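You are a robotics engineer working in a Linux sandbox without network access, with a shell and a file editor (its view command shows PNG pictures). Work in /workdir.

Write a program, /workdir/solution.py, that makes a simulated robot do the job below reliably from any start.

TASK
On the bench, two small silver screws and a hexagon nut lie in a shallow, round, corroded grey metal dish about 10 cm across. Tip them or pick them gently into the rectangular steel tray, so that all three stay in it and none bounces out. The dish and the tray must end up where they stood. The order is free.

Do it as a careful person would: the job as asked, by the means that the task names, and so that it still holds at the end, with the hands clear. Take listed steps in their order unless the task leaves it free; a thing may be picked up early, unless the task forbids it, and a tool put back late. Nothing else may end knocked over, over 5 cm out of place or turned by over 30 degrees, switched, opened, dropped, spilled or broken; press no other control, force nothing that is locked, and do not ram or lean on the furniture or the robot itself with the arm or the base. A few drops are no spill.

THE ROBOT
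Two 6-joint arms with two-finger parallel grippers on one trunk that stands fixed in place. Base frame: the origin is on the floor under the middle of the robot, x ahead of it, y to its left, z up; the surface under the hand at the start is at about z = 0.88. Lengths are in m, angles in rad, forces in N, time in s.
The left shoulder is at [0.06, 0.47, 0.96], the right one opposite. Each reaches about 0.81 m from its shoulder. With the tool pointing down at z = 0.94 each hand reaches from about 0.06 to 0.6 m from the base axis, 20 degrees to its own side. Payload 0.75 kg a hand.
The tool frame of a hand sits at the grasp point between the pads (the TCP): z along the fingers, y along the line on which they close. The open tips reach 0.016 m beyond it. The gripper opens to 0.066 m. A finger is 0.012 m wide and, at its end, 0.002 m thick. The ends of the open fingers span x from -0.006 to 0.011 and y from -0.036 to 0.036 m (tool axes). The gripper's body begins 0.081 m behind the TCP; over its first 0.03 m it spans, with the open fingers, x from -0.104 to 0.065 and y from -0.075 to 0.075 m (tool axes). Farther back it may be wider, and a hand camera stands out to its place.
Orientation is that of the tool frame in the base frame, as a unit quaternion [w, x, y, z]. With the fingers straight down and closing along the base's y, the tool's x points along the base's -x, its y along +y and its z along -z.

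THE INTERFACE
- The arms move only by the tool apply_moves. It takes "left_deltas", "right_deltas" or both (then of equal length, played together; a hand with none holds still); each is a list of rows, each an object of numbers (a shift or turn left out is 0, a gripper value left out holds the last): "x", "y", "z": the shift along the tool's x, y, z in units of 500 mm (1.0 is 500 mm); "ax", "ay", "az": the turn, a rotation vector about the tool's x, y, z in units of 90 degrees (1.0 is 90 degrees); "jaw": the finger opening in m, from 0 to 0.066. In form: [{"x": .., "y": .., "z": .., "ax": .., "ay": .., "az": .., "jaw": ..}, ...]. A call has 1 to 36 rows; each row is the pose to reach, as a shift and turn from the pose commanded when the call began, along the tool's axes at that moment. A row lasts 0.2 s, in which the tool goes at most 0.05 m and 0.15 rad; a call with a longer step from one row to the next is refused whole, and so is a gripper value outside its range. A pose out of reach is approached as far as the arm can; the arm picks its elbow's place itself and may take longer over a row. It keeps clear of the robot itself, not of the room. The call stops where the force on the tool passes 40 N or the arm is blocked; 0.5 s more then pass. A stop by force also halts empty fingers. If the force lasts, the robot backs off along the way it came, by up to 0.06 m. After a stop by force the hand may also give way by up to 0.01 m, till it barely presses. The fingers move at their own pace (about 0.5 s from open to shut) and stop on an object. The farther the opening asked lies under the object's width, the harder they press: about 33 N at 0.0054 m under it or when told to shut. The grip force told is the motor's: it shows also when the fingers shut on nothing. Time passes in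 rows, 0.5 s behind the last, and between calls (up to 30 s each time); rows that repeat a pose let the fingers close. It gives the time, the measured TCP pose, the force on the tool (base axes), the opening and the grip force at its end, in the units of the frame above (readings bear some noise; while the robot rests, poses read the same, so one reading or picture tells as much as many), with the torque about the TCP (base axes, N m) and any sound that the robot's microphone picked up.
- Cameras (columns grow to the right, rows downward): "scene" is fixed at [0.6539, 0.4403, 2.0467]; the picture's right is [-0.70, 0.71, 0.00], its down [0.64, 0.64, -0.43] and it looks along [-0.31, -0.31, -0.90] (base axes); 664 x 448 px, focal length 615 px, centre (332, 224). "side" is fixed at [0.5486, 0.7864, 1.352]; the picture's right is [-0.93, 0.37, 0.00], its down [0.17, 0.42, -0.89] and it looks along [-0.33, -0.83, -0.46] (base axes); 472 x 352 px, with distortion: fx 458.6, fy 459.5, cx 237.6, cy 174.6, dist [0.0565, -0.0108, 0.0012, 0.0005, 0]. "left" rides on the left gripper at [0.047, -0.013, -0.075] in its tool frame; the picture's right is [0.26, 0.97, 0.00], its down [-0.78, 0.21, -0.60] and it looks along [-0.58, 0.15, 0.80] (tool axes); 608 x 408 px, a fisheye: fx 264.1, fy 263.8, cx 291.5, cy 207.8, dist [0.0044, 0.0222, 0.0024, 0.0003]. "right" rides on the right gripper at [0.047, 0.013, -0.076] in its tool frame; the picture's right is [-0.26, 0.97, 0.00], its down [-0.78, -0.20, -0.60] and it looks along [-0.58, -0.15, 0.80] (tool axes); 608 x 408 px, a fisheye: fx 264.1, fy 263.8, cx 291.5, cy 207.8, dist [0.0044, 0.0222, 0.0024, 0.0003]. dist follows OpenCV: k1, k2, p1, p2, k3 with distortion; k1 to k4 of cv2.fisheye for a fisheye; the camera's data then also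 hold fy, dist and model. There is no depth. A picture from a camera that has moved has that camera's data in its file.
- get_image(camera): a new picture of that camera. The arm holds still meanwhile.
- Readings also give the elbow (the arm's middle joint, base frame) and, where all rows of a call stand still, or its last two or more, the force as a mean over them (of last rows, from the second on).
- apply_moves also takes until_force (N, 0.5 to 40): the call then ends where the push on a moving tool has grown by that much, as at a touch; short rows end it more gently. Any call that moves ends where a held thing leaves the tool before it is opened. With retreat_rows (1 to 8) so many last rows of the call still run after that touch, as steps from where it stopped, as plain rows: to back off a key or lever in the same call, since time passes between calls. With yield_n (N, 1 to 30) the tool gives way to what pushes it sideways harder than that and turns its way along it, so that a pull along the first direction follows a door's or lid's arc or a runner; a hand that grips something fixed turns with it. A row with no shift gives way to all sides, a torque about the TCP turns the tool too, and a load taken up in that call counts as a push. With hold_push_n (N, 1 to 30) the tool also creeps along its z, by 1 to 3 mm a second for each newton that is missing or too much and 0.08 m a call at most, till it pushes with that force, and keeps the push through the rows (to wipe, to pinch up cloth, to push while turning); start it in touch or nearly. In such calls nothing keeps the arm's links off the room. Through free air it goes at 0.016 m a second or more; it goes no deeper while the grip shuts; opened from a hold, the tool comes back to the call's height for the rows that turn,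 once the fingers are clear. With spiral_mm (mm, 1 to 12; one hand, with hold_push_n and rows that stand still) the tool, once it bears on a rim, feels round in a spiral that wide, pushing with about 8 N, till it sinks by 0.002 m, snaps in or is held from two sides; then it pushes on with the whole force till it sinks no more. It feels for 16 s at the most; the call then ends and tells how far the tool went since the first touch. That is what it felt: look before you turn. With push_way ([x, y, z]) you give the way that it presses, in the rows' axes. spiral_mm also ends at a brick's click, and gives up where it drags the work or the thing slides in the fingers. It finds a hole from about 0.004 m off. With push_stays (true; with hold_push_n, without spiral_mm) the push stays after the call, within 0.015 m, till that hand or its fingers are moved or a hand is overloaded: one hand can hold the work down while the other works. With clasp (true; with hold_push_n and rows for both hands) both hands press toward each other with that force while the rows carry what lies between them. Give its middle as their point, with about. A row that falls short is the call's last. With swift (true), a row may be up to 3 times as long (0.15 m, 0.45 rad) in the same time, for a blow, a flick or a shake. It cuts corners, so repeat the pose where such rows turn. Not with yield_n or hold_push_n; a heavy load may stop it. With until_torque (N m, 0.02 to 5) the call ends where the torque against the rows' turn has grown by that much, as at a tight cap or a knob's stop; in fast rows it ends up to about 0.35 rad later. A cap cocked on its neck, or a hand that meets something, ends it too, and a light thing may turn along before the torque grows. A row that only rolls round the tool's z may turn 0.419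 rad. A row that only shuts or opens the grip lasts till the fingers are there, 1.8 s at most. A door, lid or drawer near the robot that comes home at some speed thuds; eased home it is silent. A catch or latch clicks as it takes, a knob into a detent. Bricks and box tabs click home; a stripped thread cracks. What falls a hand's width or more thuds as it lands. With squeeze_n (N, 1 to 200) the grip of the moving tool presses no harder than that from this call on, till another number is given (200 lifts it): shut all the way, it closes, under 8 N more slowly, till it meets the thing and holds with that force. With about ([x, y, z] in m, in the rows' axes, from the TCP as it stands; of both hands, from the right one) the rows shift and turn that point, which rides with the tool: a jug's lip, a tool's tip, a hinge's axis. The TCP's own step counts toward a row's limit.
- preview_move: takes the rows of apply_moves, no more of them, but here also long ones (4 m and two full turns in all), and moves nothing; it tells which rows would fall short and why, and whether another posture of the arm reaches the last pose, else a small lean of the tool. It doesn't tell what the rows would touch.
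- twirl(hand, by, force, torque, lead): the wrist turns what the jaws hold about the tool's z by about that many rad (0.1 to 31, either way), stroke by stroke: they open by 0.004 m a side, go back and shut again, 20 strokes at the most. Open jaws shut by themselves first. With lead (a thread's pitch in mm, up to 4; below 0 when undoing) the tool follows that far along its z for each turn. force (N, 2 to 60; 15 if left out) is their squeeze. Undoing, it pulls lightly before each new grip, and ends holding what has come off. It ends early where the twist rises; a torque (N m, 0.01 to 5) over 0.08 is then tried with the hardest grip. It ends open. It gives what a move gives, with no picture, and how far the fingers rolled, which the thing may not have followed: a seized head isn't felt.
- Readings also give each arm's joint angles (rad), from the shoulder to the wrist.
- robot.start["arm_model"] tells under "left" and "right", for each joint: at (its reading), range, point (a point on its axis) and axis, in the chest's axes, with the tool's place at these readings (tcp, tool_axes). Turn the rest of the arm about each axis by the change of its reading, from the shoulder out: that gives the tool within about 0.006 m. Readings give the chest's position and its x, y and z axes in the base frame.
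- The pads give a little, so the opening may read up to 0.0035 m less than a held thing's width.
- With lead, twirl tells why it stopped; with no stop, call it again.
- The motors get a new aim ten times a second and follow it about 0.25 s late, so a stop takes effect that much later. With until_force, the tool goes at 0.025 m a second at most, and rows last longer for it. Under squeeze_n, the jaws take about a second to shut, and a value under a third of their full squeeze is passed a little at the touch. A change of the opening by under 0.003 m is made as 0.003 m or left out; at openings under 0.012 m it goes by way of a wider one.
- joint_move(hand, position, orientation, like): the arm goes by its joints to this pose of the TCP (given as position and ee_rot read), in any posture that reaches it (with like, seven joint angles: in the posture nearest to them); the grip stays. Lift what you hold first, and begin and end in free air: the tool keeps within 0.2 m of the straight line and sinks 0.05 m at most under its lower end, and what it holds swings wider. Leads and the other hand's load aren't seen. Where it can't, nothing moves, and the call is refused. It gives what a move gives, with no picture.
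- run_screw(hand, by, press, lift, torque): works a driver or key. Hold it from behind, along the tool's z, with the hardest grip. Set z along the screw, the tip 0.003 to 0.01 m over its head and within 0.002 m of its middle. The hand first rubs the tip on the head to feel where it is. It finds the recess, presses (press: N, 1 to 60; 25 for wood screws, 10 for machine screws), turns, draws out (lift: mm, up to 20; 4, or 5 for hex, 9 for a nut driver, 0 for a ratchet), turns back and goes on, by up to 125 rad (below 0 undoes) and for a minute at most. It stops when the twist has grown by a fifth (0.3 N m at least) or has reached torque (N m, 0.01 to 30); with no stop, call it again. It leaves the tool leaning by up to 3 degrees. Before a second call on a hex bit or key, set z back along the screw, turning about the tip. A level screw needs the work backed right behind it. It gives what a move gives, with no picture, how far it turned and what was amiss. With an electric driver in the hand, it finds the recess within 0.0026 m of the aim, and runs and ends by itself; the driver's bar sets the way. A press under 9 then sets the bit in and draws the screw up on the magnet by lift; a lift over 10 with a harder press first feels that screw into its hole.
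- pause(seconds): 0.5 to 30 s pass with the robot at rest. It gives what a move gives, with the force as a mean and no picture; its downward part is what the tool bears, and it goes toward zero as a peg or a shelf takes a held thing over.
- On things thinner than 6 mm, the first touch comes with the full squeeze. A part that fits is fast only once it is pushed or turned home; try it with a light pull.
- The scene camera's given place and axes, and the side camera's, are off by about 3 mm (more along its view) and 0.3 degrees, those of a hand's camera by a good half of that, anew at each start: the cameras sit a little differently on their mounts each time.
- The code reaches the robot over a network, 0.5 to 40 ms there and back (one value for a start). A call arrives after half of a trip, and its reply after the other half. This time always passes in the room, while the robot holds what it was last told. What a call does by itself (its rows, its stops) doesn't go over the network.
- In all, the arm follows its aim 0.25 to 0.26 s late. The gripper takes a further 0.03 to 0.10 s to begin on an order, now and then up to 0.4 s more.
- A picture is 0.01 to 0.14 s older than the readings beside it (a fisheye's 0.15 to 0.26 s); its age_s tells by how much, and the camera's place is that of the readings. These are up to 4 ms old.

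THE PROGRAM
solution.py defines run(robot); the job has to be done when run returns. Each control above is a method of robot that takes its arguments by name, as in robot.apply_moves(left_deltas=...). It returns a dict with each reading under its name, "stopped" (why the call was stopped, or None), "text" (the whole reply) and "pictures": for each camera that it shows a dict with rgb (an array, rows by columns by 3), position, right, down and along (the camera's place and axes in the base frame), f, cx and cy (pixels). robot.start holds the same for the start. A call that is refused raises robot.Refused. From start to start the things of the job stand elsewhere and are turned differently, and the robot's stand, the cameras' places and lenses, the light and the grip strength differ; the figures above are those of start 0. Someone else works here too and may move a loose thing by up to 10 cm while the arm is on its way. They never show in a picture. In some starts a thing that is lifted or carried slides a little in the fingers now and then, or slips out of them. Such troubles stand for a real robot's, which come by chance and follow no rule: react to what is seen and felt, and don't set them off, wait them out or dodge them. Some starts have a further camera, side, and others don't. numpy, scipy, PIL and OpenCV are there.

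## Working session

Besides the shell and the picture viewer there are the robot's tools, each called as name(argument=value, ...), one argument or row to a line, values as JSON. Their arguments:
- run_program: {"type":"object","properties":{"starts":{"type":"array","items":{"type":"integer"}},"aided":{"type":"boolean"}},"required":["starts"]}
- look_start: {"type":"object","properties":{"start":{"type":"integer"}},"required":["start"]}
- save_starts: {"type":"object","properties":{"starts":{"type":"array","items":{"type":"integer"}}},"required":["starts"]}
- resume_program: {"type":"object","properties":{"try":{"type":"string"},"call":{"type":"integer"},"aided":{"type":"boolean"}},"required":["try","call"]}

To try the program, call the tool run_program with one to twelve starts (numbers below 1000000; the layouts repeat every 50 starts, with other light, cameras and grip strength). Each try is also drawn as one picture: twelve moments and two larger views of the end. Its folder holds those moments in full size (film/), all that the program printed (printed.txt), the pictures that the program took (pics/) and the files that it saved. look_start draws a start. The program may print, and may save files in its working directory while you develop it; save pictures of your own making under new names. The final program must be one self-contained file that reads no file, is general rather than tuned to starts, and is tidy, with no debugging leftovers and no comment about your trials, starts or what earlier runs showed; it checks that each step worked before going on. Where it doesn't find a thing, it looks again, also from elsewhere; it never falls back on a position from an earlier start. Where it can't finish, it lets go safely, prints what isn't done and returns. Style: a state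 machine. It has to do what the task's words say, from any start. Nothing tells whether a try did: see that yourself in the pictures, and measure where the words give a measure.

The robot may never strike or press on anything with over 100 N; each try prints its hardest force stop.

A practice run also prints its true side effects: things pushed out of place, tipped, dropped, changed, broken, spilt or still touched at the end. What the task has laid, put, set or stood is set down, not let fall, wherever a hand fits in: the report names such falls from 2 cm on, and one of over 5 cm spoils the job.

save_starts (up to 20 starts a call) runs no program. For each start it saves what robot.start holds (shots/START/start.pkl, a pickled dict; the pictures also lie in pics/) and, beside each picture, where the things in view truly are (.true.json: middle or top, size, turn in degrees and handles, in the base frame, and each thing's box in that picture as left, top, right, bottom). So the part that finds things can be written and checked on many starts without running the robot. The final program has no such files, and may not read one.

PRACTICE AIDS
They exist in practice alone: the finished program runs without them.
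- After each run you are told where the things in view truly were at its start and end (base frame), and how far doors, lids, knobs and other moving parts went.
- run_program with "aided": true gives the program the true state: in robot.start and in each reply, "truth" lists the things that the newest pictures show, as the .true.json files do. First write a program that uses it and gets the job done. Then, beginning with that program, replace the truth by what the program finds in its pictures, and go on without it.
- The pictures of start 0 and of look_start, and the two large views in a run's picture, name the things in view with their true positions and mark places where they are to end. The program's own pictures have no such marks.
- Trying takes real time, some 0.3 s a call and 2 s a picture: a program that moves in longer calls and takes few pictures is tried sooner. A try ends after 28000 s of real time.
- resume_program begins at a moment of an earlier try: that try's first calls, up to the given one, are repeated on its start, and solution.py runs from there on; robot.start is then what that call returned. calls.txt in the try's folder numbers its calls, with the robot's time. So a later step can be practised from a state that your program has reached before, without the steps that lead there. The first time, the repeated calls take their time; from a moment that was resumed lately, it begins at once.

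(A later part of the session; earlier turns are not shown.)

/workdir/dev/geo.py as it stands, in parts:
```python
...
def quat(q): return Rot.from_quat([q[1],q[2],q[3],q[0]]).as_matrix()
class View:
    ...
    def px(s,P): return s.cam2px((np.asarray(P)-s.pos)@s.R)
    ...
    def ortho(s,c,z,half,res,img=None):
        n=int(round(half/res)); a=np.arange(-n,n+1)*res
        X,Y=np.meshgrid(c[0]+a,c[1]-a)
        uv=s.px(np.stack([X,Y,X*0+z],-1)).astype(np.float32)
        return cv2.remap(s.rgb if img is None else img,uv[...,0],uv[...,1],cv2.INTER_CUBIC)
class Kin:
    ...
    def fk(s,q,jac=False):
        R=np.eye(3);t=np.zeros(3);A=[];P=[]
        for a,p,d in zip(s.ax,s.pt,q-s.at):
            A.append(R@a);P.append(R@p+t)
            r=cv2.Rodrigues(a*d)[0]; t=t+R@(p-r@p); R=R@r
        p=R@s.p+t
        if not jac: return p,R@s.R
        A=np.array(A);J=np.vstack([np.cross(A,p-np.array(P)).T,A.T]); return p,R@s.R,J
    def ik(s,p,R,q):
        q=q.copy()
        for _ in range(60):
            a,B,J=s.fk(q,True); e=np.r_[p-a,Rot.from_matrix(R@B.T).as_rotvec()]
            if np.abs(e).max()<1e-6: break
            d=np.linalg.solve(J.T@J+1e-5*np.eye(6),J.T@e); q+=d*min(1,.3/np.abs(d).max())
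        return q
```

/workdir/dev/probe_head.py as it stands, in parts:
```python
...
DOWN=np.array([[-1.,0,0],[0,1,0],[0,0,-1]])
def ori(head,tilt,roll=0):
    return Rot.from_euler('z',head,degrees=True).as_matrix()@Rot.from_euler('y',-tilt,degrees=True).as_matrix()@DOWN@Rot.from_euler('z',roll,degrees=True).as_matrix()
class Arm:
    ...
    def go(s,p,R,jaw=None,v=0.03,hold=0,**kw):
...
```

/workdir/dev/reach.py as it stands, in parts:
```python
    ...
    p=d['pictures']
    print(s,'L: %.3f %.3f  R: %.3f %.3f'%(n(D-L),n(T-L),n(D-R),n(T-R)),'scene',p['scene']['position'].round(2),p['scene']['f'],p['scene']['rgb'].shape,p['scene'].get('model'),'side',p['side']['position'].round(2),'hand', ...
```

View /tmp/m.png

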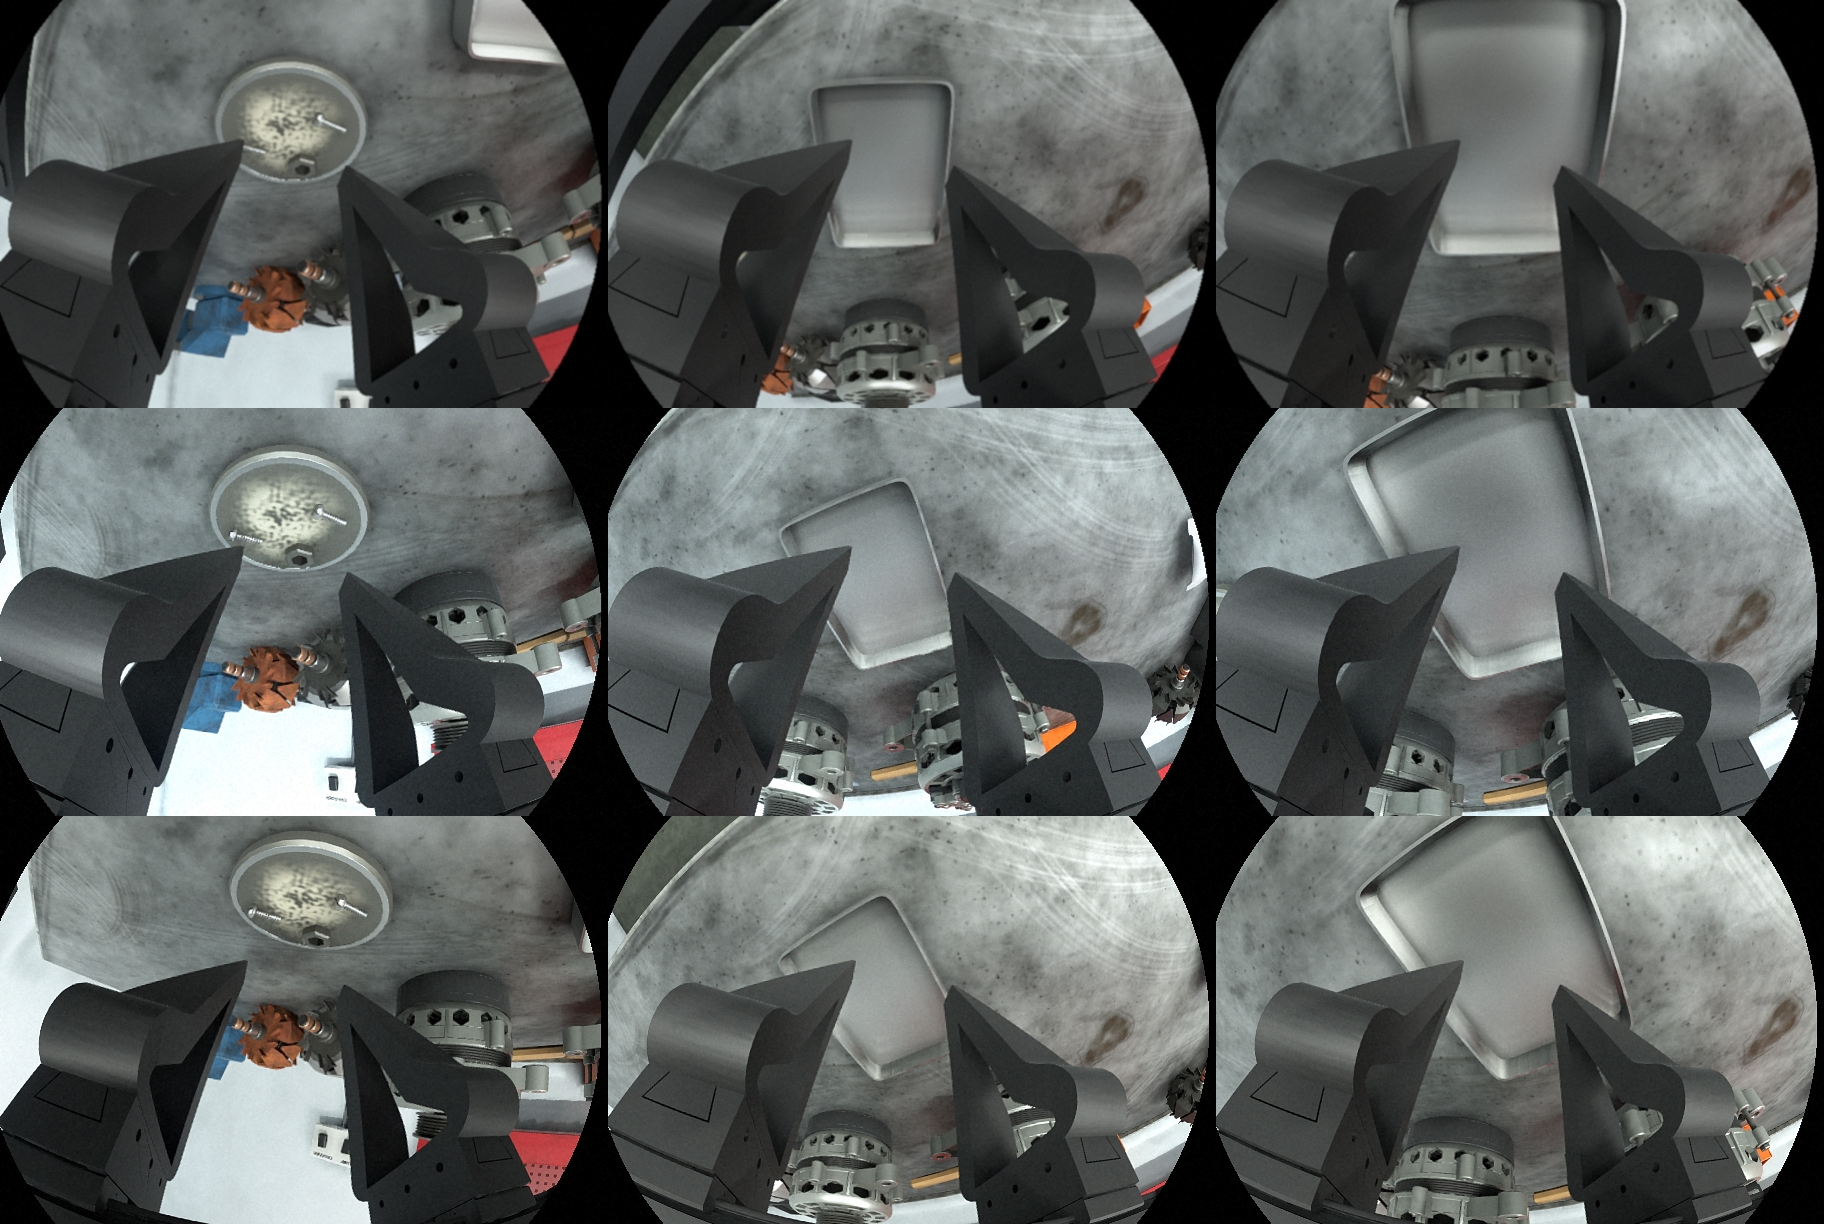

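```bash
cd /workdir; cat > /tmp/a.py <<'E'
import sys; sys.path.insert(0,'dev')
from geo import *
def bp(g):
    g=np.log(g.astype(np.float32)+8)
    b=cv2.GaussianBlur(g,(0,0),1.2)-cv2.GaussianBlur(g,(0,0),7)
    return b/np.sqrt(cv2.GaussianBlur(b*b,(0,0),8)+1e-4)
rows=[]
for s in (0,6,9):
    log=pickle.load(open(f'runs/004_start{s}/log.pkl','rb'))
    P=[o['pictures']['left'] for o in log[1:] if 'left' in o['pictures']]
    V=[View(log[0]['pictures']['scene']),View(P[3]),View(P[6]),View(P[17])]
    rows.append(np.hstack([np.clip(128+60*bp(v.ortho([.42,.08],.88,.225,.001,v.gray)),0,255) for v in V]))
cv2.imwrite('/tmp/m.png',np.vstack(rows))
E
python3 /tmp/a.py 2>/dev/null
```

```text
(no output)
```

View /tmp/m.png

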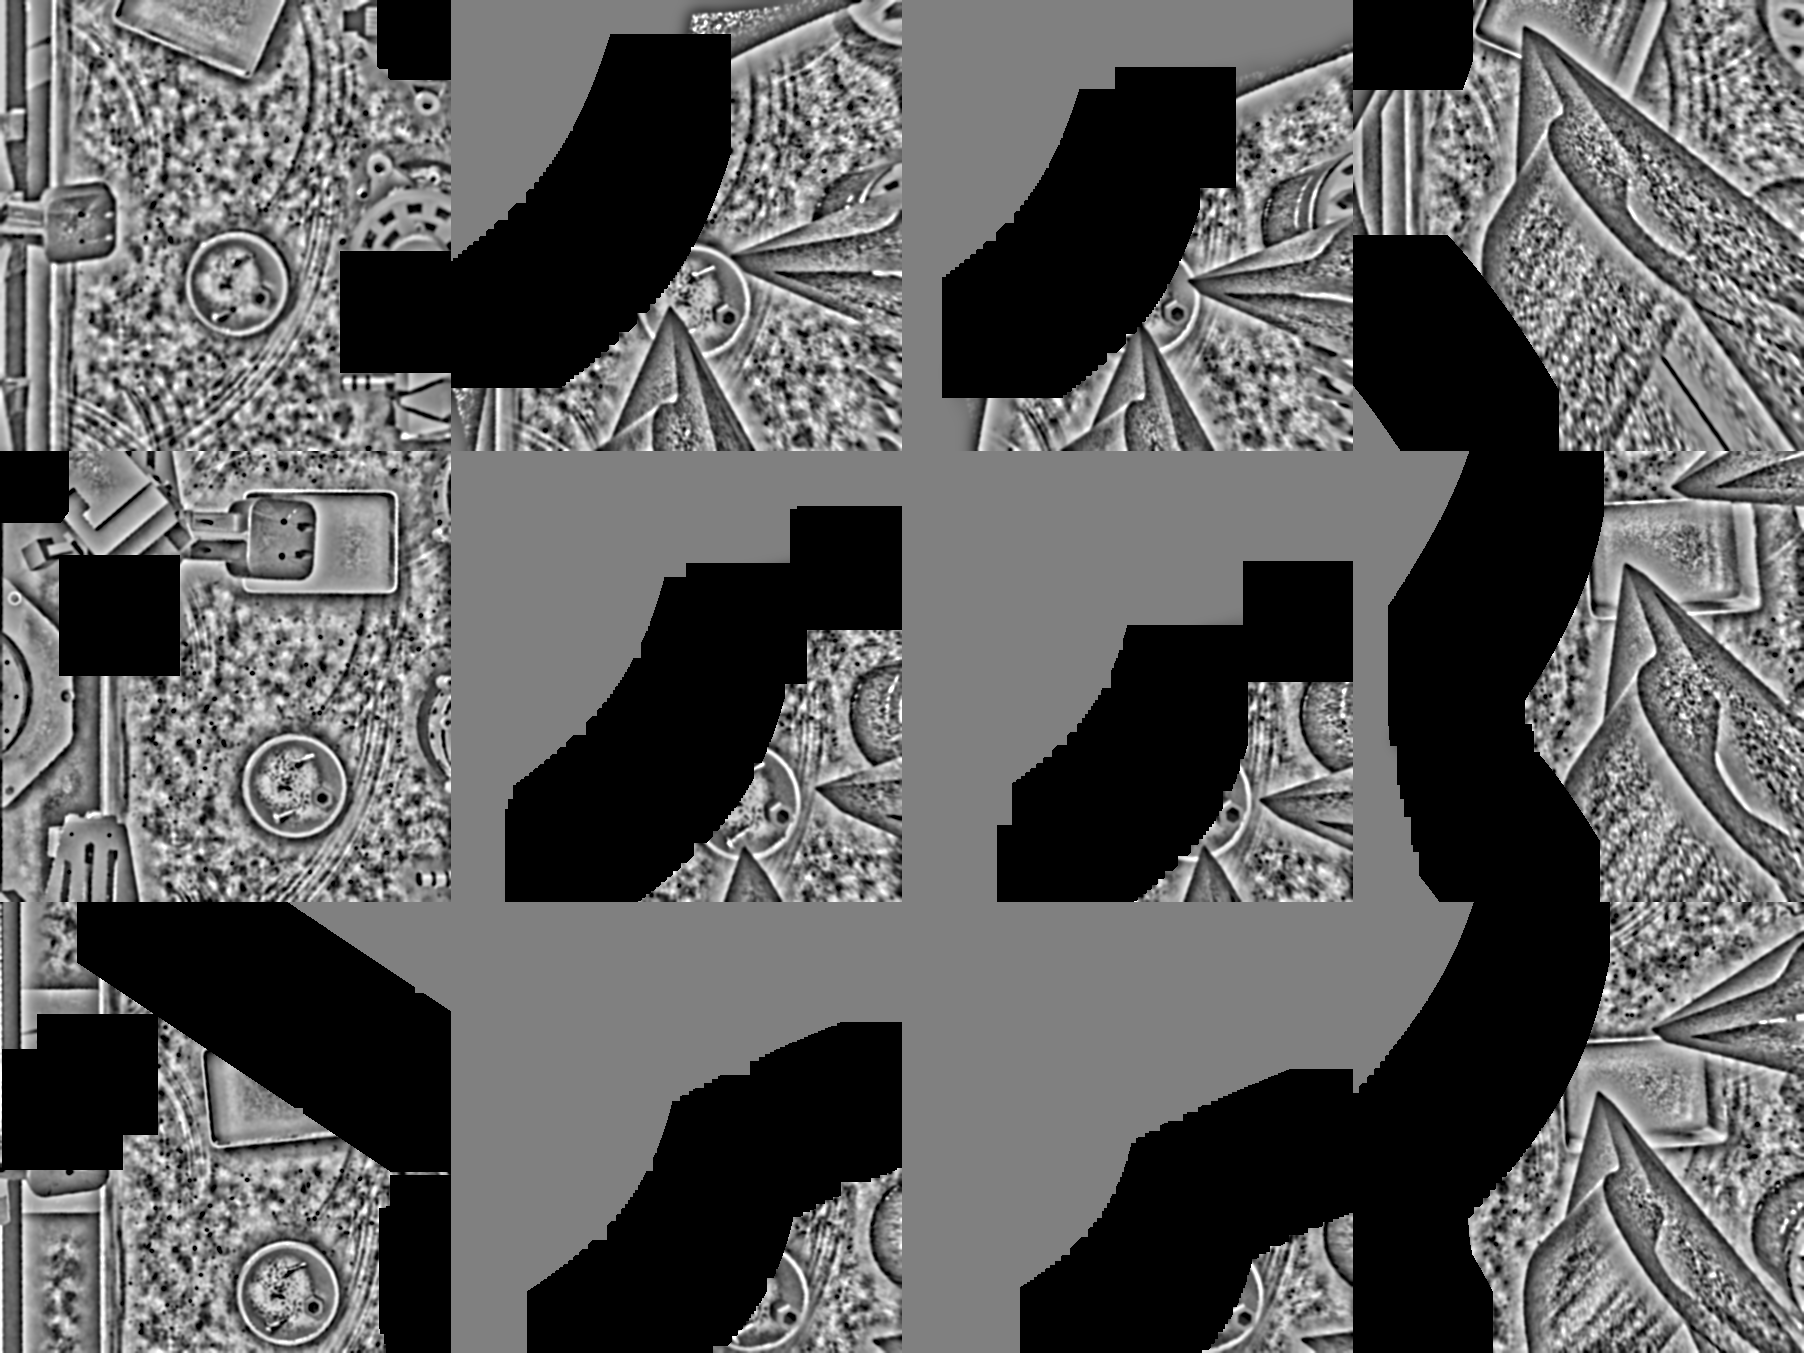

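```bash
cd /workdir; cat > dev/reg.py <<'E'
from geo import *
from scipy.optimize import least_squares
RES=0.0015; X0,Y0=0.15,-0.35; NX,NY=400,620; ZB=0.88
def grid(z,k=1):
    x=X0+(np.arange(NX*k)-(k-1)/2)*RES/k; y=Y0+(np.arange(NY*k)-(k-1)/2)*RES/k
    X,Y=np.meshgrid(x,y); return np.stack([X,Y,X*0+z],-1).astype(np.float32)
G2=grid(ZB,2)
def texture(v,ok=None):
    uv=v.px(G2).astype(np.float32)
    g=cv2.remap(np.log(v.gray+8),uv[...,0],uv[...,1],cv2.INTER_LINEAR)
    ok=np.ones_like(v.gray) if ok is None else ok
    m=cv2.remap(ok.astype(np.float32),uv[...,0],uv[...,1],cv2.INTER_LINEAR)
    d=G2-v.pos; m*= (-d[...,2]>0.28*np.linalg.norm(d,axis=-1))
    g=cv2.resize(g,(NX,NY),interpolation=cv2.INTER_AREA); m=(cv2.resize(m,(NX,NY),interpolation=cv2.INTER_AREA)>.99).astype(np.float32)
    B=lambda a,s: cv2.GaussianBlur(a*m,(0,0),s)/(cv2.GaussianBlur(m,(0,0),s)+1e-6)
    b=B(g,.9)-B(g,5)
    return b/np.sqrt(B(b*b,6)+1e-4)*m,m
def moved(pos,R,tcp,x):
    r=Rot.from_rotvec(x[3:]).as_matrix(); return tcp+x[:3]+r@(pos-tcp), r@R
def register(v,M,tcp,ok,x=None,verbose=False):
    pos0,R0=v.pos.copy(),v.R.copy(); x=np.zeros(6) if x is None else x.copy()
    sig=np.r_[[.008]*3,[.07]*3]; rng=np.random.default_rng(0)
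    for S,H in ((22,11),(7,9),(3,8)):
        v.pos,v.R=moved(pos0,R0,tcp,x)
        T,m=texture(v,ok); cov=cv2.blur(m,(2*H+1,)*2)
        A=[];Bp=[];W=[]
        for i in range(H+S,NY-H-S,H):
            for j in range(H+S,NX-H-S,H):
                if cov[i,j]<.8: continue
                c=cv2.matchTemplate(M[i-H-S:i+H+S+1,j-H-S:j+H+S+1],T[i-H:i+H+1,j-H:j+H+1],cv2.TM_CCOEFF_NORMED)
                _,s,_,(a,b)=cv2.minMaxLoc(c)
                if s<.5 or min(a,b)==0 or max(a,b)==2*S: continue
                sub=lambda l,m,r:.5*(l-r)/(l-2*m+r-1e-9)
                A.append((j,i));Bp.append((j+a-S+sub(*c[b,a-1:a+2]),i+b-S+sub(*c[b-1:b+2,a])));W.append(s)
        if len(A)<6: return None,0,0
        w3=lambda a:np.c_[np.array(a)*RES+[X0,Y0],np.full(len(a),ZB)]
        A=w3(A);Bp=w3(Bp);q=(A-v.pos)@v.R
        el=(v.pos[2]-ZB)/np.linalg.norm(q,axis=1)
        def res(x):
            p,R=moved(pos0,R0,tcp,x); r=q@R.T; d=Bp-p
            return (np.cross(r/np.linalg.norm(r,axis=1)[:,None],d))/0.0006
        r0=res(x);J=np.stack([(res(x+np.eye(6)[k]*1e-5)-r0)/1e-5 for k in range(6)],-1)
        def solve(w):
            Jw=(J*w[:,None,None]).reshape(-1,6);rw=(r0*w[:,None]).ravel()
            return np.linalg.solve(Jw.T@Jw+np.diag(sig**-2),-Jw.T@rw-x/sig**2)
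        best=None
        for _ in range(150 if S>10 else 30):
            w=np.zeros(len(A));w[rng.choice(len(A),3,replace=False)]=1
            d=solve(w);e=np.linalg.norm(r0+J@d,axis=1);sc=(1/(1+(e/3)**2)).sum()
            if best is None or sc>best[0]:best=(sc,d)
        d=best[1]
        for _ in range(8):
            e=np.linalg.norm(r0+J@d,axis=1);d=solve(1/(1+(e/(3 if S>10 else 1.3))**2))
        x=x+d
        if verbose:print(S,len(A),(e<2).sum(),np.median(e).round(2))
    v.pos,v.R=moved(pos0,R0,tcp,x)
    return x,(e<2).sum(),len(A)
def okmask(v):
    g=cv2.GaussianBlur(v.gray,(0,0),1.5)
    return cv2.erode((g>72).astype(np.uint8),np.ones((5,5),np.uint8))
if __name__=='__main__':
    import time
    np.set_printoptions(precision=1,suppress=True,linewidth=200)
    for s in (1,9):
        log=pickle.load(open(f'runs/004_start{s}/log.pkl','rb'))
        M,_=texture(View(log[0]['pictures']['scene']))
        for a,o in zip(log[1:],log[2:]):
            if 'left' not in o['pictures']: continue
            v=View(o['pictures']['left']);t=time.time()
            x,n,N=register(v,M,np.array(a['left_position']),okmask(v))
            if x is None: print('fail');continue
            h=np.arctan2(a['left_position'][1]-.47,a['left_position'][0]-.06);Rz=Rot.from_euler('z',h).as_matrix()
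            print(n,N,'rad,tan,up mm',x[:3]@Rz*1000,'deg',np.degrees(x[3:]@Rz),'%.1fs'%(time.time()-t))
E
python3 dev/reg.py
```

```text
290 336 rad,tan,up mm [-3.2 -4.6  0.7] deg [ 2.5 -0.1 -0.4] 0.8s
234 266 rad,tan,up mm [ 3.2 -6.5 -2. ] deg [ 2.6 -0.7 -2. ] 0.8s
222 241 rad,tan,up mm [ 3.4 -6.5 -2.1] deg [ 2.6 -0.7 -2.1] 0.8s
192 219 rad,tan,up mm [ 3.  -6.5 -2.6] deg [ 2.6 -0.7 -2.2] 0.7s
150 180 rad,tan,up mm [ 3.  -6.6 -2.5] deg [ 2.5 -0.6 -2.2] 0.8s
134 157 rad,tan,up mm [ 2.6 -6.7 -3. ] deg [ 2.6 -0.7 -2.1] 0.8s
136 160 rad,tan,up mm [ 2.7 -6.8 -2.6] deg [ 2.6 -0.8 -2.1] 0.7s
128 149 rad,tan,up mm [ 2.4 -7.  -2.6] deg [ 2.6 -0.8 -2.1] 0.9s
124 140 rad,tan,up mm [ 2.4 -6.4 -2.6] deg [ 2.6 -0.7 -2.1] 0.8s
128 146 rad,tan,up mm [ 2.9 -6.7 -2.7] deg [ 2.6 -0.6 -2.1] 0.6s
171 196 rad,tan,up mm [ 2.9 -6.8 -2.6] deg [ 2.6 -0.7 -2. ] 0.8s
215 244 rad,tan,up mm [ 2.8 -6.5 -2.6] deg [ 2.6 -0.7 -2. ] 0.8s
145 172 rad,tan,up mm [ 2.7 -6.6 -2.5] deg [ 2.6 -0.7 -2.1] 0.8s
75 91 rad,tan,up mm [ 2.8 -6.7 -3.1] deg [ 2.6 -0.8 -2.2] 0.8s
163 187 rad,tan,up mm [ 4.  -7.3 -1.3] deg [ 2.4 -0.8 -2.6] 0.7s
103 126 rad,tan,up mm [ 2.7 -5.5 -3.7] deg [ 2.6 -1.1 -2. ] 0.7s
203 224 rad,tan,up mm [ 4.2 -5.9 -2. ] deg [ 2.6 -0.8 -2.2] 0.8s
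382 454 rad,tan,up mm [ 2.2 -4.6 -1.8] deg [ 2.  -0.8 -2.5] 1.3s
321 389 rad,tan,up mm [ 1.8 -4.8 -1.8] deg [ 2.  -0.7 -2.6] 0.9s
235 292 rad,tan,up mm [ 1.6 -5.1 -2.2] deg [ 1.9 -0.7 -2.7] 0.8s
196 231 rad,tan,up mm [ 1.5 -6.9 -1.5] deg [ 2.6 -0.6 -2.8] 0.8s
532 558 rad,tan,up mm [-8.6 -5.9  2. ] deg [-1.2  0.4  3.1] 0.9s
544 564 rad,tan,up mm [-1.1 -4.   0.4] deg [-1.  -0.8  2. ] 0.9s
529 553 rad,tan,up mm [-1.1 -4.   0.4] deg [-1.  -0.8  1.8] 0.9s
482 502 rad,tan,up mm [-1.3 -4.1  0.4] deg [-1.  -0.8  1.9] 1.2s
422 443 rad,tan,up mm [-1.  -3.9  0.2] deg [-1.  -0.8  1.9] 1.4s
332 351 rad,tan,up mm [-0.9 -3.8  0.3] deg [-1.  -0.7  1.9] 0.8s
330 345 rad,tan,up mm [-1.2 -3.9  0.1] deg [-1.  -0.7  1.9] 0.8s
326 341 rad,tan,up mm [-1.1 -3.9  0.1] deg [-1.  -0.7  1.9] 0.9s
329 343 rad,tan,up mm [-1.3 -3.7  0.2] deg [-1.  -0.8  1.9] 1.3s
342 356 rad,tan,up mm [-0.7 -4.1  0.3] deg [-1.  -0.8  1.9] 1.1s
357 375 rad,tan,up mm [-1.3 -3.9  0.3] deg [-1.  -0.8  1.9] 0.9s
406 414 rad,tan,up mm [-1.1 -3.8  0.1] deg [-1.  -0.8  1.9] 0.7s
329 345 rad,tan,up mm [-1.  -4.1  0.2] deg [-1.  -0.8  1.9] 1.1s
189 194 rad,tan,up mm [-0.8 -3.9  0.3] deg [-0.9 -0.8  1.9] 0.9s
342 364 rad,tan,up mm [ 0.8 -7.4  0.9] deg [-0.8 -1.6  1.6] 0.8s
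438 462 rad,tan,up mm [-1.1  0.1 -1.4] deg [-0.7  0.3  2.3] 0.8s
368 404 rad,tan,up mm [1.1 1.2 1.8] deg [-0.9 -0.8  2. ] 0.7s
391 440 rad,tan,up mm [ 0.1 -3.8  2.3] deg [ 0.8 -0.7  2.7] 0.9s
315 371 rad,tan,up mm [-0.4 -3.8  2.3] deg [ 0.7 -0.7  2.6] 1.1s
216 237 rad,tan,up mm [-0.2 -3.5  2.6] deg [ 0.7 -0.7  2.6] 0.8s
156 176 rad,tan,up mm [-1.4 -4.6  1.4] deg [-0.4 -0.7  2.2] 0.8s
```

```bash
cd /workdir; sed -i "s/^        print('cmd'.*$//" dev/probe_head.py; cat dev/probe_head.py > solution.py; cat >> solution.py <<'E'
def run(robot):
    log=[robot.start]
    tr={t['name']:t for t in robot.start['truth']}
    D=np.array(tr['corroded end plate']['centre']);D[2]=.892
    L=Arm(robot,'left',log);R=Arm(robot,'right',log)
    print(robot.preview_move(left_deltas=[dict(x=-0.8)])['text'])
    L.go(L.p,L.R); L.go(L.p,L.R,hold=10)
    def shot(c):
        o=robot.get_image(camera=c);log.append(o);return o
    def pause(t):
        o=robot.pause(seconds=t);o['cmd']=('left',L.p,L.R);o['pause']=1;log.append(o)
    R.go([0.25,-0.2,1.1],DOWN)
    # look at the left fingers from the right hand
    L.go([.33,0.02,1.0],ori(0,0),hold=3)
    for j in (0.066,0.05,0.035,0.02,0.008,0.0):
        L.go(L.p,L.R,jaw=j,hold=5);shot('left')
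    L.go([.33,0.02,1.0],ori(0,0),jaw=.03,hold=3)
    R.go([0.30,-0.13,1.0],ori(80,25),jaw=.066,hold=3);shot('right');shot('side')
    L.go([.33,0.02,1.0],ori(0,0),jaw=.0,hold=5);shot('right')
    R.go([0.25,-0.3,1.1],DOWN)
    h=np.degrees(np.arctan2(D[1]-.47,D[0]-.06))
    t=25
    rad=np.array([np.cos(np.radians(h)),np.sin(np.radians(h)),0]);tan=np.array([-rad[1],rad[0],0]);up=np.array([0,0,1.])
    L.go(D+[0,0,.13]-rad*.06,ori(h,t),jaw=0.03)
    L.go(D+[0,0,.08],ori(h,t))
    for i in range(3): pause(1)
    L.go(L.p-rad*.02,L.R)
    for i in range(3): pause(1)
    pause(5)
    for i in range(3): L.go(L.p,L.R,hold=5)
    for d,n in ((rad*.002,6),(-rad*.002,6),(rad*.003,4),(-up*.003,6),(up*.003,8),(-up*.003,6),(tan*.001,5),(-tan*.001,6)):
        for i in range(n): L.go(L.p+d,L.R)
    pickle.dump(log,open('log.pkl','wb'))
E
```

```text
(no output)
```

run_program(
  starts=[1],
  aided=true,
)

```text
start 1: the program ran to its end; ended at 88 s after 84 calls; force stops 0; side effects: none; picture: runs/005_start1/film.png
truly, at the start (base frame, m): loose screw middle [0.437, -0.003, 0.896], turned -90.0 degrees; steel parts tray middle [0.397, 0.166, 0.891], turned 150.0 degrees; loose screw middle [0.418, -0.057, 0.896], turned 129.0 degrees; large nut middle [0.455, -0.04, 0.896], turned -90.0 degrees; corroded end plate middle [0.43, -0.03, 0.886], turned -90.0 degrees; fitted regulator middle [0.591, 0.25, 1.022], turned -90.0 degrees; regulator screw middle [0.601, 0.226, 1.009], turned -90.0 degrees; regulator screw middle [0.601, 0.273, 1.009], turned -90.0 degrees; shaft nut middle [0.615, 0.03, 1.026], turned -70.0 degrees; ribbed pulley middle [0.615, 0.03, 1.017], turned -70.0 degrees; clean alternator middle [0.62, 0.25, 0.956], turned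 -90.0 degrees; pulley-up alternator middle [0.615, 0.03, 0.956], turned -70.0 degrees; bright rotor middle [0.613, -0.11, 0.929], turned -90.0 degrees; upper right drawer middle [0.391, -0.198, 0.736], slid to 0.0 (shut 0.0, open 0.32); upper middle drawer middle [0.391, 0.327, 0.736], slid to 0.0 (shut 0.0, open 0.32); rusty rotor middle [0.613, -0.23, 0.929], turned -90.0 degrees
truly, at the end (base frame, m): loose screw middle [0.437, -0.003, 0.896], turned -90.0 degrees; steel parts tray middle [0.397, 0.166, 0.891], turned 150.0 degrees; loose screw middle [0.418, -0.057, 0.896], turned 129.0 degrees; large nut middle [0.455, -0.04, 0.896], turned -90.0 degrees; corroded end plate middle [0.43, -0.03, 0.886], turned -90.0 degrees; pulley-up alternator middle [0.615, 0.03, 0.956], turned -70.0 degrees; ribbed pulley middle [0.615, 0.03, 1.017], turned -70.0 degrees; shaft nut middle [0.615, 0.03, 1.026], turned -70.0 degrees; bright rotor middle [0.613, -0.11, 0.929], turned -90.0 degrees; upper right drawer middle [0.391, -0.198, 0.736], slid to 0.0 (shut 0.0, open 0.32); rusty rotor middle [0.613, -0.23, 0.929], turned -90.0 degrees; regulator screw middle [0.601, 0.226, 1.009], turned -90.0 degrees; fitted regulator middle [0.591, 0.25, 1.022], turned -90.0 degrees; clean alternator middle [0.62, 0.25, 0.956], turned -90.0 degrees; regulator screw middle [0.601, 0.273, 1.009], turned -90.0 degrees; blue shop rag middle [0.799, -0.077, 0.881], its own corners [[0.693, -0.044, 0.881], [0.694, -0.045, 0.883], [0.891, -0.021, 0.883], [0.891, -0.018, 0.881]], 55% lying open
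truly, parts that move: upper right drawer slides from 0 (shut) to 320 (open) mm: 0 at the start, 0 to 0 on the way, 0 at the end; upper middle drawer slides from 0 (shut) to 320 (open) mm: 0 at the start, 0 to 0 on the way, 0 at the end
left hand would fall short: row 1 (row 1: joint 5 at its end (1 is at the shoulder); short by 0.243 m and 0.0 rad; no clear posture reaches the last pose from here)
```

```bash
cd /workdir; cat > /tmp/a.py <<'E'
import sys; sys.path.insert(0,'dev')
from geo import *
np.set_printoptions(precision=1,suppress=True,linewidth=200)
r=sorted(glob.glob('runs/*start1'))[-1]
log=pickle.load(open(f'{r}/log.pkl','rb'))
K=Kin(log[0],'left'); qp=K.at; pp=np.array(log[0]['left_position']);cp=pp
for n,o in enumerate(log[1:]):
    if 'cmd' not in o or o['cmd'][0]!='left' or 3<n<24: continue
    p=np.array(o['left_position']);q=K.ik(p,quat(o['left_ee_rot']),np.array(o['left_joint angles'])[K.k]);q=np.array(o['left_joint angles'])[K.k]; qc=K.ik(o['cmd'][1],o['cmd'][2],q)
    _,R,J=K.fk(q,True); tau=J.T@np.r_[o['left_contact_force'],o['left_torque']]
    h=np.arctan2(p[1]-.47,p[0]-.06);Rz=Rot.from_euler('z',h).as_matrix()
    f=lambda a,w=5:' '.join('%*.1f'%(w,x) for x in a)
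    print('%5.1f%s dc'%(o['time_s'],'P' if 'pause' in o else ' '),f((o['cmd'][1]-cp)@Rz*1000,4),'| e',f((p-o['cmd'][1])@Rz*1000),'| eq',f(((q-qc)*1000)[[0,1,2,4]]),'| tau',f(tau[[0,1,2,4]],4)); cp=o['cmd'][1]
E
python3 /tmp/a.py
```

```text
  0.8  dc  0.0  0.0  0.0 | e  -0.1  -0.0   0.0 | eq   0.1  -0.6  -0.5   0.5 | tau  0.0  0.1  0.3  0.0
  3.5  dc  0.0  0.0  0.0 | e  -0.1  -0.0   0.1 | eq   0.1  -0.6  -0.5   0.5 | tau  0.2  0.1  0.4  0.2
  7.4  dc 137.6 -61.3 -88.6 | e  -1.3   1.6   3.7 | eq  -2.3  -5.2  -3.1   8.3 | tau -0.8  3.7  7.3  5.2
 32.9  dc 99.6 50.8 -28.0 | e  -1.8  -1.1   3.2 | eq   5.1  -9.7   5.7   2.9 | tau  0.3  3.4  7.3  5.4
 34.4P dc  0.0  0.0  0.0 | e  -0.8  -0.9   3.2 | eq   5.1  -4.7  -1.3   3.9 | tau  0.7  3.1  6.9  5.1
 35.9P dc  0.0  0.0  0.0 | e  -0.6  -0.8   3.3 | eq   5.1  -4.7  -2.3   3.9 | tau -0.4  2.3  5.8  4.4
 37.4P dc  0.0  0.0  0.0 | e  -0.5  -0.7   3.4 | eq   5.1  -4.7  -2.3   3.9 | tau  0.2  1.8  5.0  3.8
 38.1  dc -20.0 -0.0  0.0 | e   1.9  -0.6 -18.9 | eq   3.1  43.0 -23.0  15.0 | tau  0.2 -1.4 -7.0 -5.4
 39.7P dc  0.0  0.0  0.0 | e   1.1  -0.2 -18.6 | eq   3.1  40.0 -16.0  14.0 | tau  0.7 -1.4 -6.7 -5.1
 41.2P dc  0.0  0.0  0.0 | e   0.9  -0.1 -18.4 | eq   3.1  38.0 -16.0  12.0 | tau  0.2 -0.5 -5.4 -4.3
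 42.7P dc  0.0  0.0  0.0 | e   0.8  -0.0 -18.1 | eq   3.1  38.0 -14.0  12.0 | tau  0.5 -0.3 -5.0 -4.1
 48.2P dc  0.0  0.0  0.0 | e   0.5   0.0 -16.9 | eq   3.1  35.0 -12.0  12.0 | tau  0.2  0.4 -3.5 -3.1
 50.0  dc  0.0  0.0  0.0 | e   0.4   0.1 -16.5 | eq   3.1  35.0 -12.0  10.0 | tau  0.3  0.3 -3.2 -2.9
 51.7  dc  0.0  0.0  0.0 | e   0.4   0.1 -16.2 | eq   3.1  33.0 -12.0  10.0 | tau -0.1  0.2 -2.9 -2.6
 53.4  dc  0.0  0.0  0.0 | e   0.3   0.1 -15.8 | eq   3.1  33.0 -11.0  10.0 | tau  0.0  0.4 -2.6 -2.3
 54.2  dc  2.0 -0.0  0.0 | e  -1.6   0.3 -15.5 | eq   3.1  22.2   3.2   3.6 | tau  0.2  4.0  2.9  0.8
 54.9  dc  2.0 -0.0  0.0 | e  -1.4   0.2 -11.4 | eq   3.1  13.3   7.7  -1.0 | tau -0.2  4.6  5.6  2.8
 55.6  dc  2.0 -0.0  0.0 | e  -0.9   0.2  -4.9 | eq   3.1   4.2   4.4   1.3 | tau  0.2  3.1  5.9  3.7
 56.4  dc  2.0 -0.0  0.0 | e  -1.6   0.3  -1.1 | eq   3.1  -2.9  10.5  -2.6 | tau -0.3  2.9  6.7  4.6
 57.1  dc  2.0 -0.0  0.0 | e  -1.4   0.5   2.7 | eq   3.1  -7.3   5.9   2.3 | tau -0.0  3.2  7.5  5.2
 57.8  dc  2.0 -0.0  0.0 | e  -1.0   0.2   2.5 | eq   3.1  -5.8   1.7   2.1 | tau -0.0  3.2  7.2  5.0
 58.5  dc -2.0 -0.0  0.0 | e   0.6  -0.0   1.4 | eq   3.1   4.7 -12.1   9.3 | tau  0.1 -4.0 -4.8 -2.5
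 59.3  dc -2.0  0.0  0.0 | e   0.6   0.2  -3.9 | eq   3.1  13.1 -12.5  11.4 | tau -0.2 -3.1 -5.1 -3.1
 60.0  dc -2.0  0.0  0.0 | e   0.4   0.1  -9.7 | eq   3.1  22.2 -11.6  11.3 | tau  0.0 -2.4 -5.9 -4.1
 60.7  dc -2.0  0.0  0.0 | e   1.2   0.3 -13.1 | eq   3.1  31.3 -18.3  13.0 | tau -0.3 -2.4 -6.4 -4.4
 61.5  dc -2.0  0.0  0.0 | e   1.4   0.5 -18.3 | eq   3.1  40.2 -15.8  12.6 | tau -0.0 -1.3 -6.7 -5.2
 62.2  dc -2.0  0.0  0.0 | e   1.8   0.1 -20.3 | eq   3.1  45.0 -19.0  14.0 | tau  0.5 -1.7 -7.2 -5.4
 62.9  dc  3.0 -0.0  0.0 | e  -1.0   0.2 -19.4 | eq   3.1  29.8   1.9   4.3 | tau -0.2  4.6  4.3  1.8
 63.6  dc  3.0 -0.0  0.0 | e  -1.0   0.3 -11.8 | eq   3.1  16.2   4.4   1.3 | tau  0.1  4.1  5.3  2.7
 64.4  dc  3.0 -0.0  0.0 | e  -0.8   0.2  -2.7 | eq   3.1   2.4   2.7   0.9 | tau  0.0  3.4  6.5  4.2
 65.1  dc  3.0 -0.0  0.0 | e  -1.1   0.3   2.1 | eq   3.1  -5.8   4.7   1.1 | tau  0.4  2.8  7.0  5.0
 65.8  dc  0.0  0.0 -3.0 | e  -0.4   0.4   5.0 | eq   3.1  -5.3  -7.5   8.7 | tau  0.3 -2.2 -1.3  0.0
 66.6  dc  0.0  0.0 -3.0 | e   0.5  -0.0   7.8 | eq   3.1  -5.9 -15.4  13.2 | tau  0.5 -3.9 -3.4 -1.1
 67.3  dc  0.0  0.0 -3.0 | e   0.5   0.2   7.7 | eq   3.1  -4.6 -13.1  11.7 | tau  0.3 -4.1 -3.5 -1.1
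 68.0  dc  0.0  0.0 -3.0 | e   0.3   0.1   7.7 | eq   3.1  -5.5 -11.6   9.0 | tau  0.7 -4.3 -3.4 -1.0
 68.8  dc  0.0  0.0 -3.0 | e   1.4   0.3   7.9 | eq   3.1  -3.5 -19.8  13.3 | tau -0.4 -4.1 -3.4 -1.1
 69.5  dc  0.0  0.0 -3.0 | e   1.3   0.1   8.0 | eq   3.1  -4.6 -18.9  13.5 | tau -0.2 -3.7 -3.2 -1.0
 70.2  dc  0.0  0.0  3.0 | e   0.9   0.4   4.4 | eq   3.1  -1.5  -8.8   4.3 | tau  0.1 -3.5 -3.5 -1.6
 71.0  dc  0.0  0.0  3.0 | e  -0.3   0.4   0.6 | eq   3.1  -0.5  -0.6   2.0 | tau -1.0  1.8  5.1  3.6
 71.7  dc  0.0  0.0  3.0 | e  -1.0   0.3  -2.1 | eq   3.1   0.4   3.9  -0.3 | tau  0.2  3.4  7.0  4.6
 72.4  dc  0.0  0.0  3.0 | e  -1.4   0.2  -3.6 | eq   1.1   1.1   7.6  -0.8 | tau  0.0  3.4  6.4  4.1
 73.1  dc  0.0  0.0  3.0 | e  -1.9   0.2  -5.2 | eq   1.1   1.7  11.5  -2.3 | tau -0.6  3.6  6.3  4.0
 73.9  dc  0.0  0.0  3.0 | e  -1.5   0.3  -4.5 | eq   1.1   2.2   8.7   1.1 | tau  0.7  3.7  6.5  4.1
 74.6  dc  0.0  0.0  3.0 | e  -0.8   0.4  -3.6 | eq   1.1   2.6   4.1  -0.7 | tau -0.3  3.2  6.2  4.1
 75.3  dc  0.0  0.0  3.0 | e  -1.2   0.5  -5.0 | eq   1.1   2.8   6.7   0.5 | tau  0.2  4.0  6.5  4.0
 76.1  dc  0.0  0.0 -3.0 | e  -1.2   0.6  -1.9 | eq   1.1   4.6  -2.9  10.3 | tau  0.2  2.4  4.6  3.3
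 76.8  dc  0.0  0.0 -3.0 | e   0.5   0.5   1.9 | eq   3.1   4.2 -12.3   9.1 | tau -0.6 -2.9 -2.8 -1.1
 77.5  dc  0.0  0.0 -3.0 | e   0.8   0.1   1.9 | eq   3.1   3.7 -11.5   8.7 | tau  0.1 -3.7 -4.1 -1.9
 78.2  dc  0.0  0.0 -3.0 | e   0.5   0.2   2.0 | eq   3.1   3.1 -11.4   9.2 | tau -0.0 -3.7 -4.2 -2.0
 79.0  dc  0.0  0.0 -3.0 | e   0.5   0.3   2.1 | eq   3.1   2.4 -10.1   6.7 | tau  0.0 -3.2 -3.7 -1.8
 79.7  dc  0.0  0.0 -3.0 | e   0.5   0.2   2.8 | eq   3.1   1.5  -9.6   9.0 | tau -0.2 -3.6 -3.8 -1.7
 80.4  dc  0.0  1.0  0.0 | e   0.5  -0.8   2.4 | eq   4.9   1.5  -9.6   9.0 | tau  0.2 -3.2 -3.6 -1.7
 81.2  dc  0.0  1.0  0.0 | e   0.2  -1.3   1.9 | eq   4.8   1.5  -7.5   7.0 | tau  0.3 -3.4 -3.8 -1.7
 81.9  dc  0.0  1.0  0.0 | e   0.1  -1.9   1.6 | eq   5.7   1.5  -7.5   7.0 | tau  0.8 -2.9 -3.2 -1.5
 82.6  dc  0.0  1.0  0.0 | e   0.1  -1.3   1.5 | eq   5.6   1.4  -7.5   7.0 | tau  0.2 -0.5  0.9  1.1
 83.4  dc  0.0  1.0  0.0 | e   0.1  -1.8   1.3 | eq   5.5   1.4  -7.4   6.9 | tau  0.0 -2.7 -3.8 -2.0
 84.1  dc -0.0 -1.0  0.0 | e  -0.1  -0.2   0.9 | eq   3.6   1.4  -5.5   7.0 | tau -0.0 -3.7 -4.4 -2.2
 84.8  dc -0.0 -1.0  0.0 | e  -0.1   0.8   0.7 | eq   1.7   1.5  -5.5   7.0 | tau  0.1  0.2  1.8  1.6
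 85.6  dc -0.0 -1.0  0.0 | e  -0.1   1.7   0.6 | eq  -0.2   1.5  -5.5   7.0 | tau -0.5 -0.7  0.1  0.5
 86.3  dc -0.0 -1.0  0.0 | e  -0.2   1.8   0.5 | eq  -0.1   1.5  -5.6   5.0 | tau -0.4 -3.4 -4.1 -2.0
 87.0  dc -0.0 -1.0  0.0 | e  -0.1   1.9   0.2 | eq   0.1   1.5  -5.6   5.0 | tau -0.2 -0.0  1.3  1.2
 87.8  dc -0.0 -1.0  0.0 | e  -0.2   2.1   0.1 | eq  -0.8   1.5  -4.6   5.0 | tau -0.8 -2.6 -3.8 -2.1
```

```bash
cd /workdir; cat > /tmp/a.py <<'E'
import sys; sys.path.insert(0,'dev')
from geo import *
log=pickle.load(open(f'runs/005_start1/log.pkl','rb'))
P=[o['pictures']['right']['rgb'] for o in log[1:] if 'right' in o['pictures']]
Q=[o['pictures']['left']['rgb'] for o in log[1:] if 'left' in o['pictures']]
g=lambda a:(255*(a/255.)**.6).astype(np.uint8)
top=np.hstack([cv2.resize(g(p),None,fx=1.5,fy=1.5,interpolation=cv2.INTER_CUBIC) for p in P])
bot=np.hstack([cv2.resize(g(q[110:230,190:393]),(608,360),interpolation=cv2.INTER_CUBIC) for q in (Q[0],Q[2],Q[4])])
cv2.imwrite('/tmp/m.png',np.vstack([top,bot])[...,::-1])
E
python3 /tmp/a.py
```

```text
(no output)
```

View /tmp/m.png

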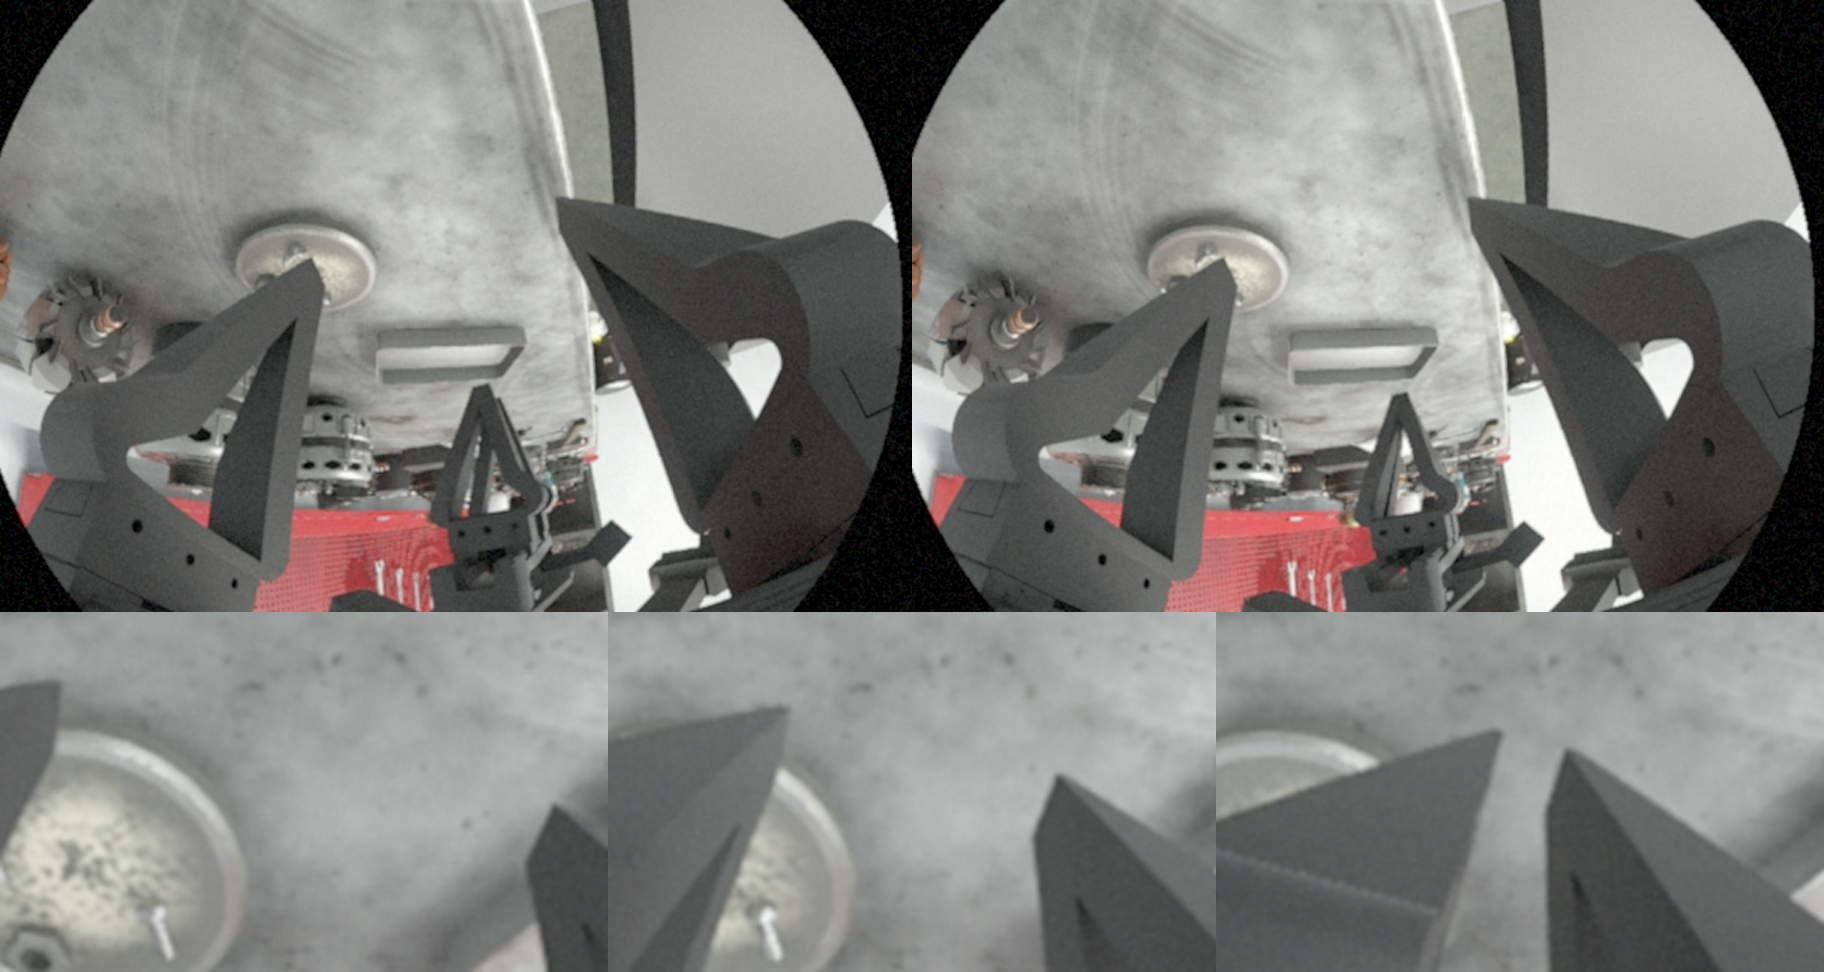

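```bash
cd /workdir; cat > /tmp/a.py <<'E'
import sys; sys.path.insert(0,'dev')
from geo import *
from scipy.optimize import least_squares
np.set_printoptions(precision=2,suppress=True,linewidth=200)
log=pickle.load(open(f'runs/005_start1/log.pkl','rb'))
I=[i for i,o in enumerate(log) if i and 'left' in o['pictures']]
a=log[I[0]-1];v=View(log[I[0]]['pictures']['left']);R=quat(a['left_ee_rot']);p=np.array(a['left_position'])
cp=R.T@(v.pos-p);cR=R.T@v.R;print(cp*1000,cR.T.round(4).tolist(),[log[i-1]['left_gripper_width'] for i in I])
v.pos=cp;v.R=cR
def tri(obs,sg):
    f=lambda x:np.concatenate([v.px(x+[0,sg*w/2,0])-((np.array(u)+.5)/3-.5+[190,110]) for w,u in obs])
    r=least_squares(f,[0,0,.016]);print(r.x*1000,r.fun)
tri([(.066,(60,71)),(.035,(182,95)),(.008,(286,118))],-1)
tri([(.066,(553,194)),(.035,(450,162)),(.008,(351,137))],1)
tri([(.066,(527,250)),(.035,(426,220)),(.008,(331,192))],1)
tri([(.066,(55,143)),(.035,(170,155))],-1)
# fingertip corners over starts
ims=[]
for s in range(20):
    d=pickle.load(open(f'shots/{s}/start.pkl','rb'));im=d['pictures']['left']['rgb']
    ims.append(np.hstack([im[115:175,180:240],im[155:215,345:405]]))
cv2.imwrite('/tmp/m.png',cv2.resize(np.vstack([np.hstack(ims[i:i+5]) for i in range(0,20,5)]),None,fx=3,fy=3,interpolation=cv2.INTER_CUBIC)[...,::-1])
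E
python3 /tmp/a.py
```

```text
[ 47.5  -12.21 -76.5 ] [[0.2551, 0.9669, -0.0012], [-0.7769, 0.2043, -0.5956], [-0.5756, 0.1529, 0.8033]] [0.0661, 0.0499, 0.0351, 0.02, 0.0081, 0.0]
[ 7.99 -0.12 14.64] [ 0.24 -0.2  -0.41 -0.03  0.17  0.23]
[ 7.23  0.49 15.21] [ 0.24 -0.76 -0.15  0.39 -0.06  0.33]
[-1.39  0.12 14.44] [ 0.42 -1.63  0.02 -0.1  -0.37  1.63]
[-2.4  -0.08 16.41] [ 0.38 -1.9  -0.4   1.89]
```

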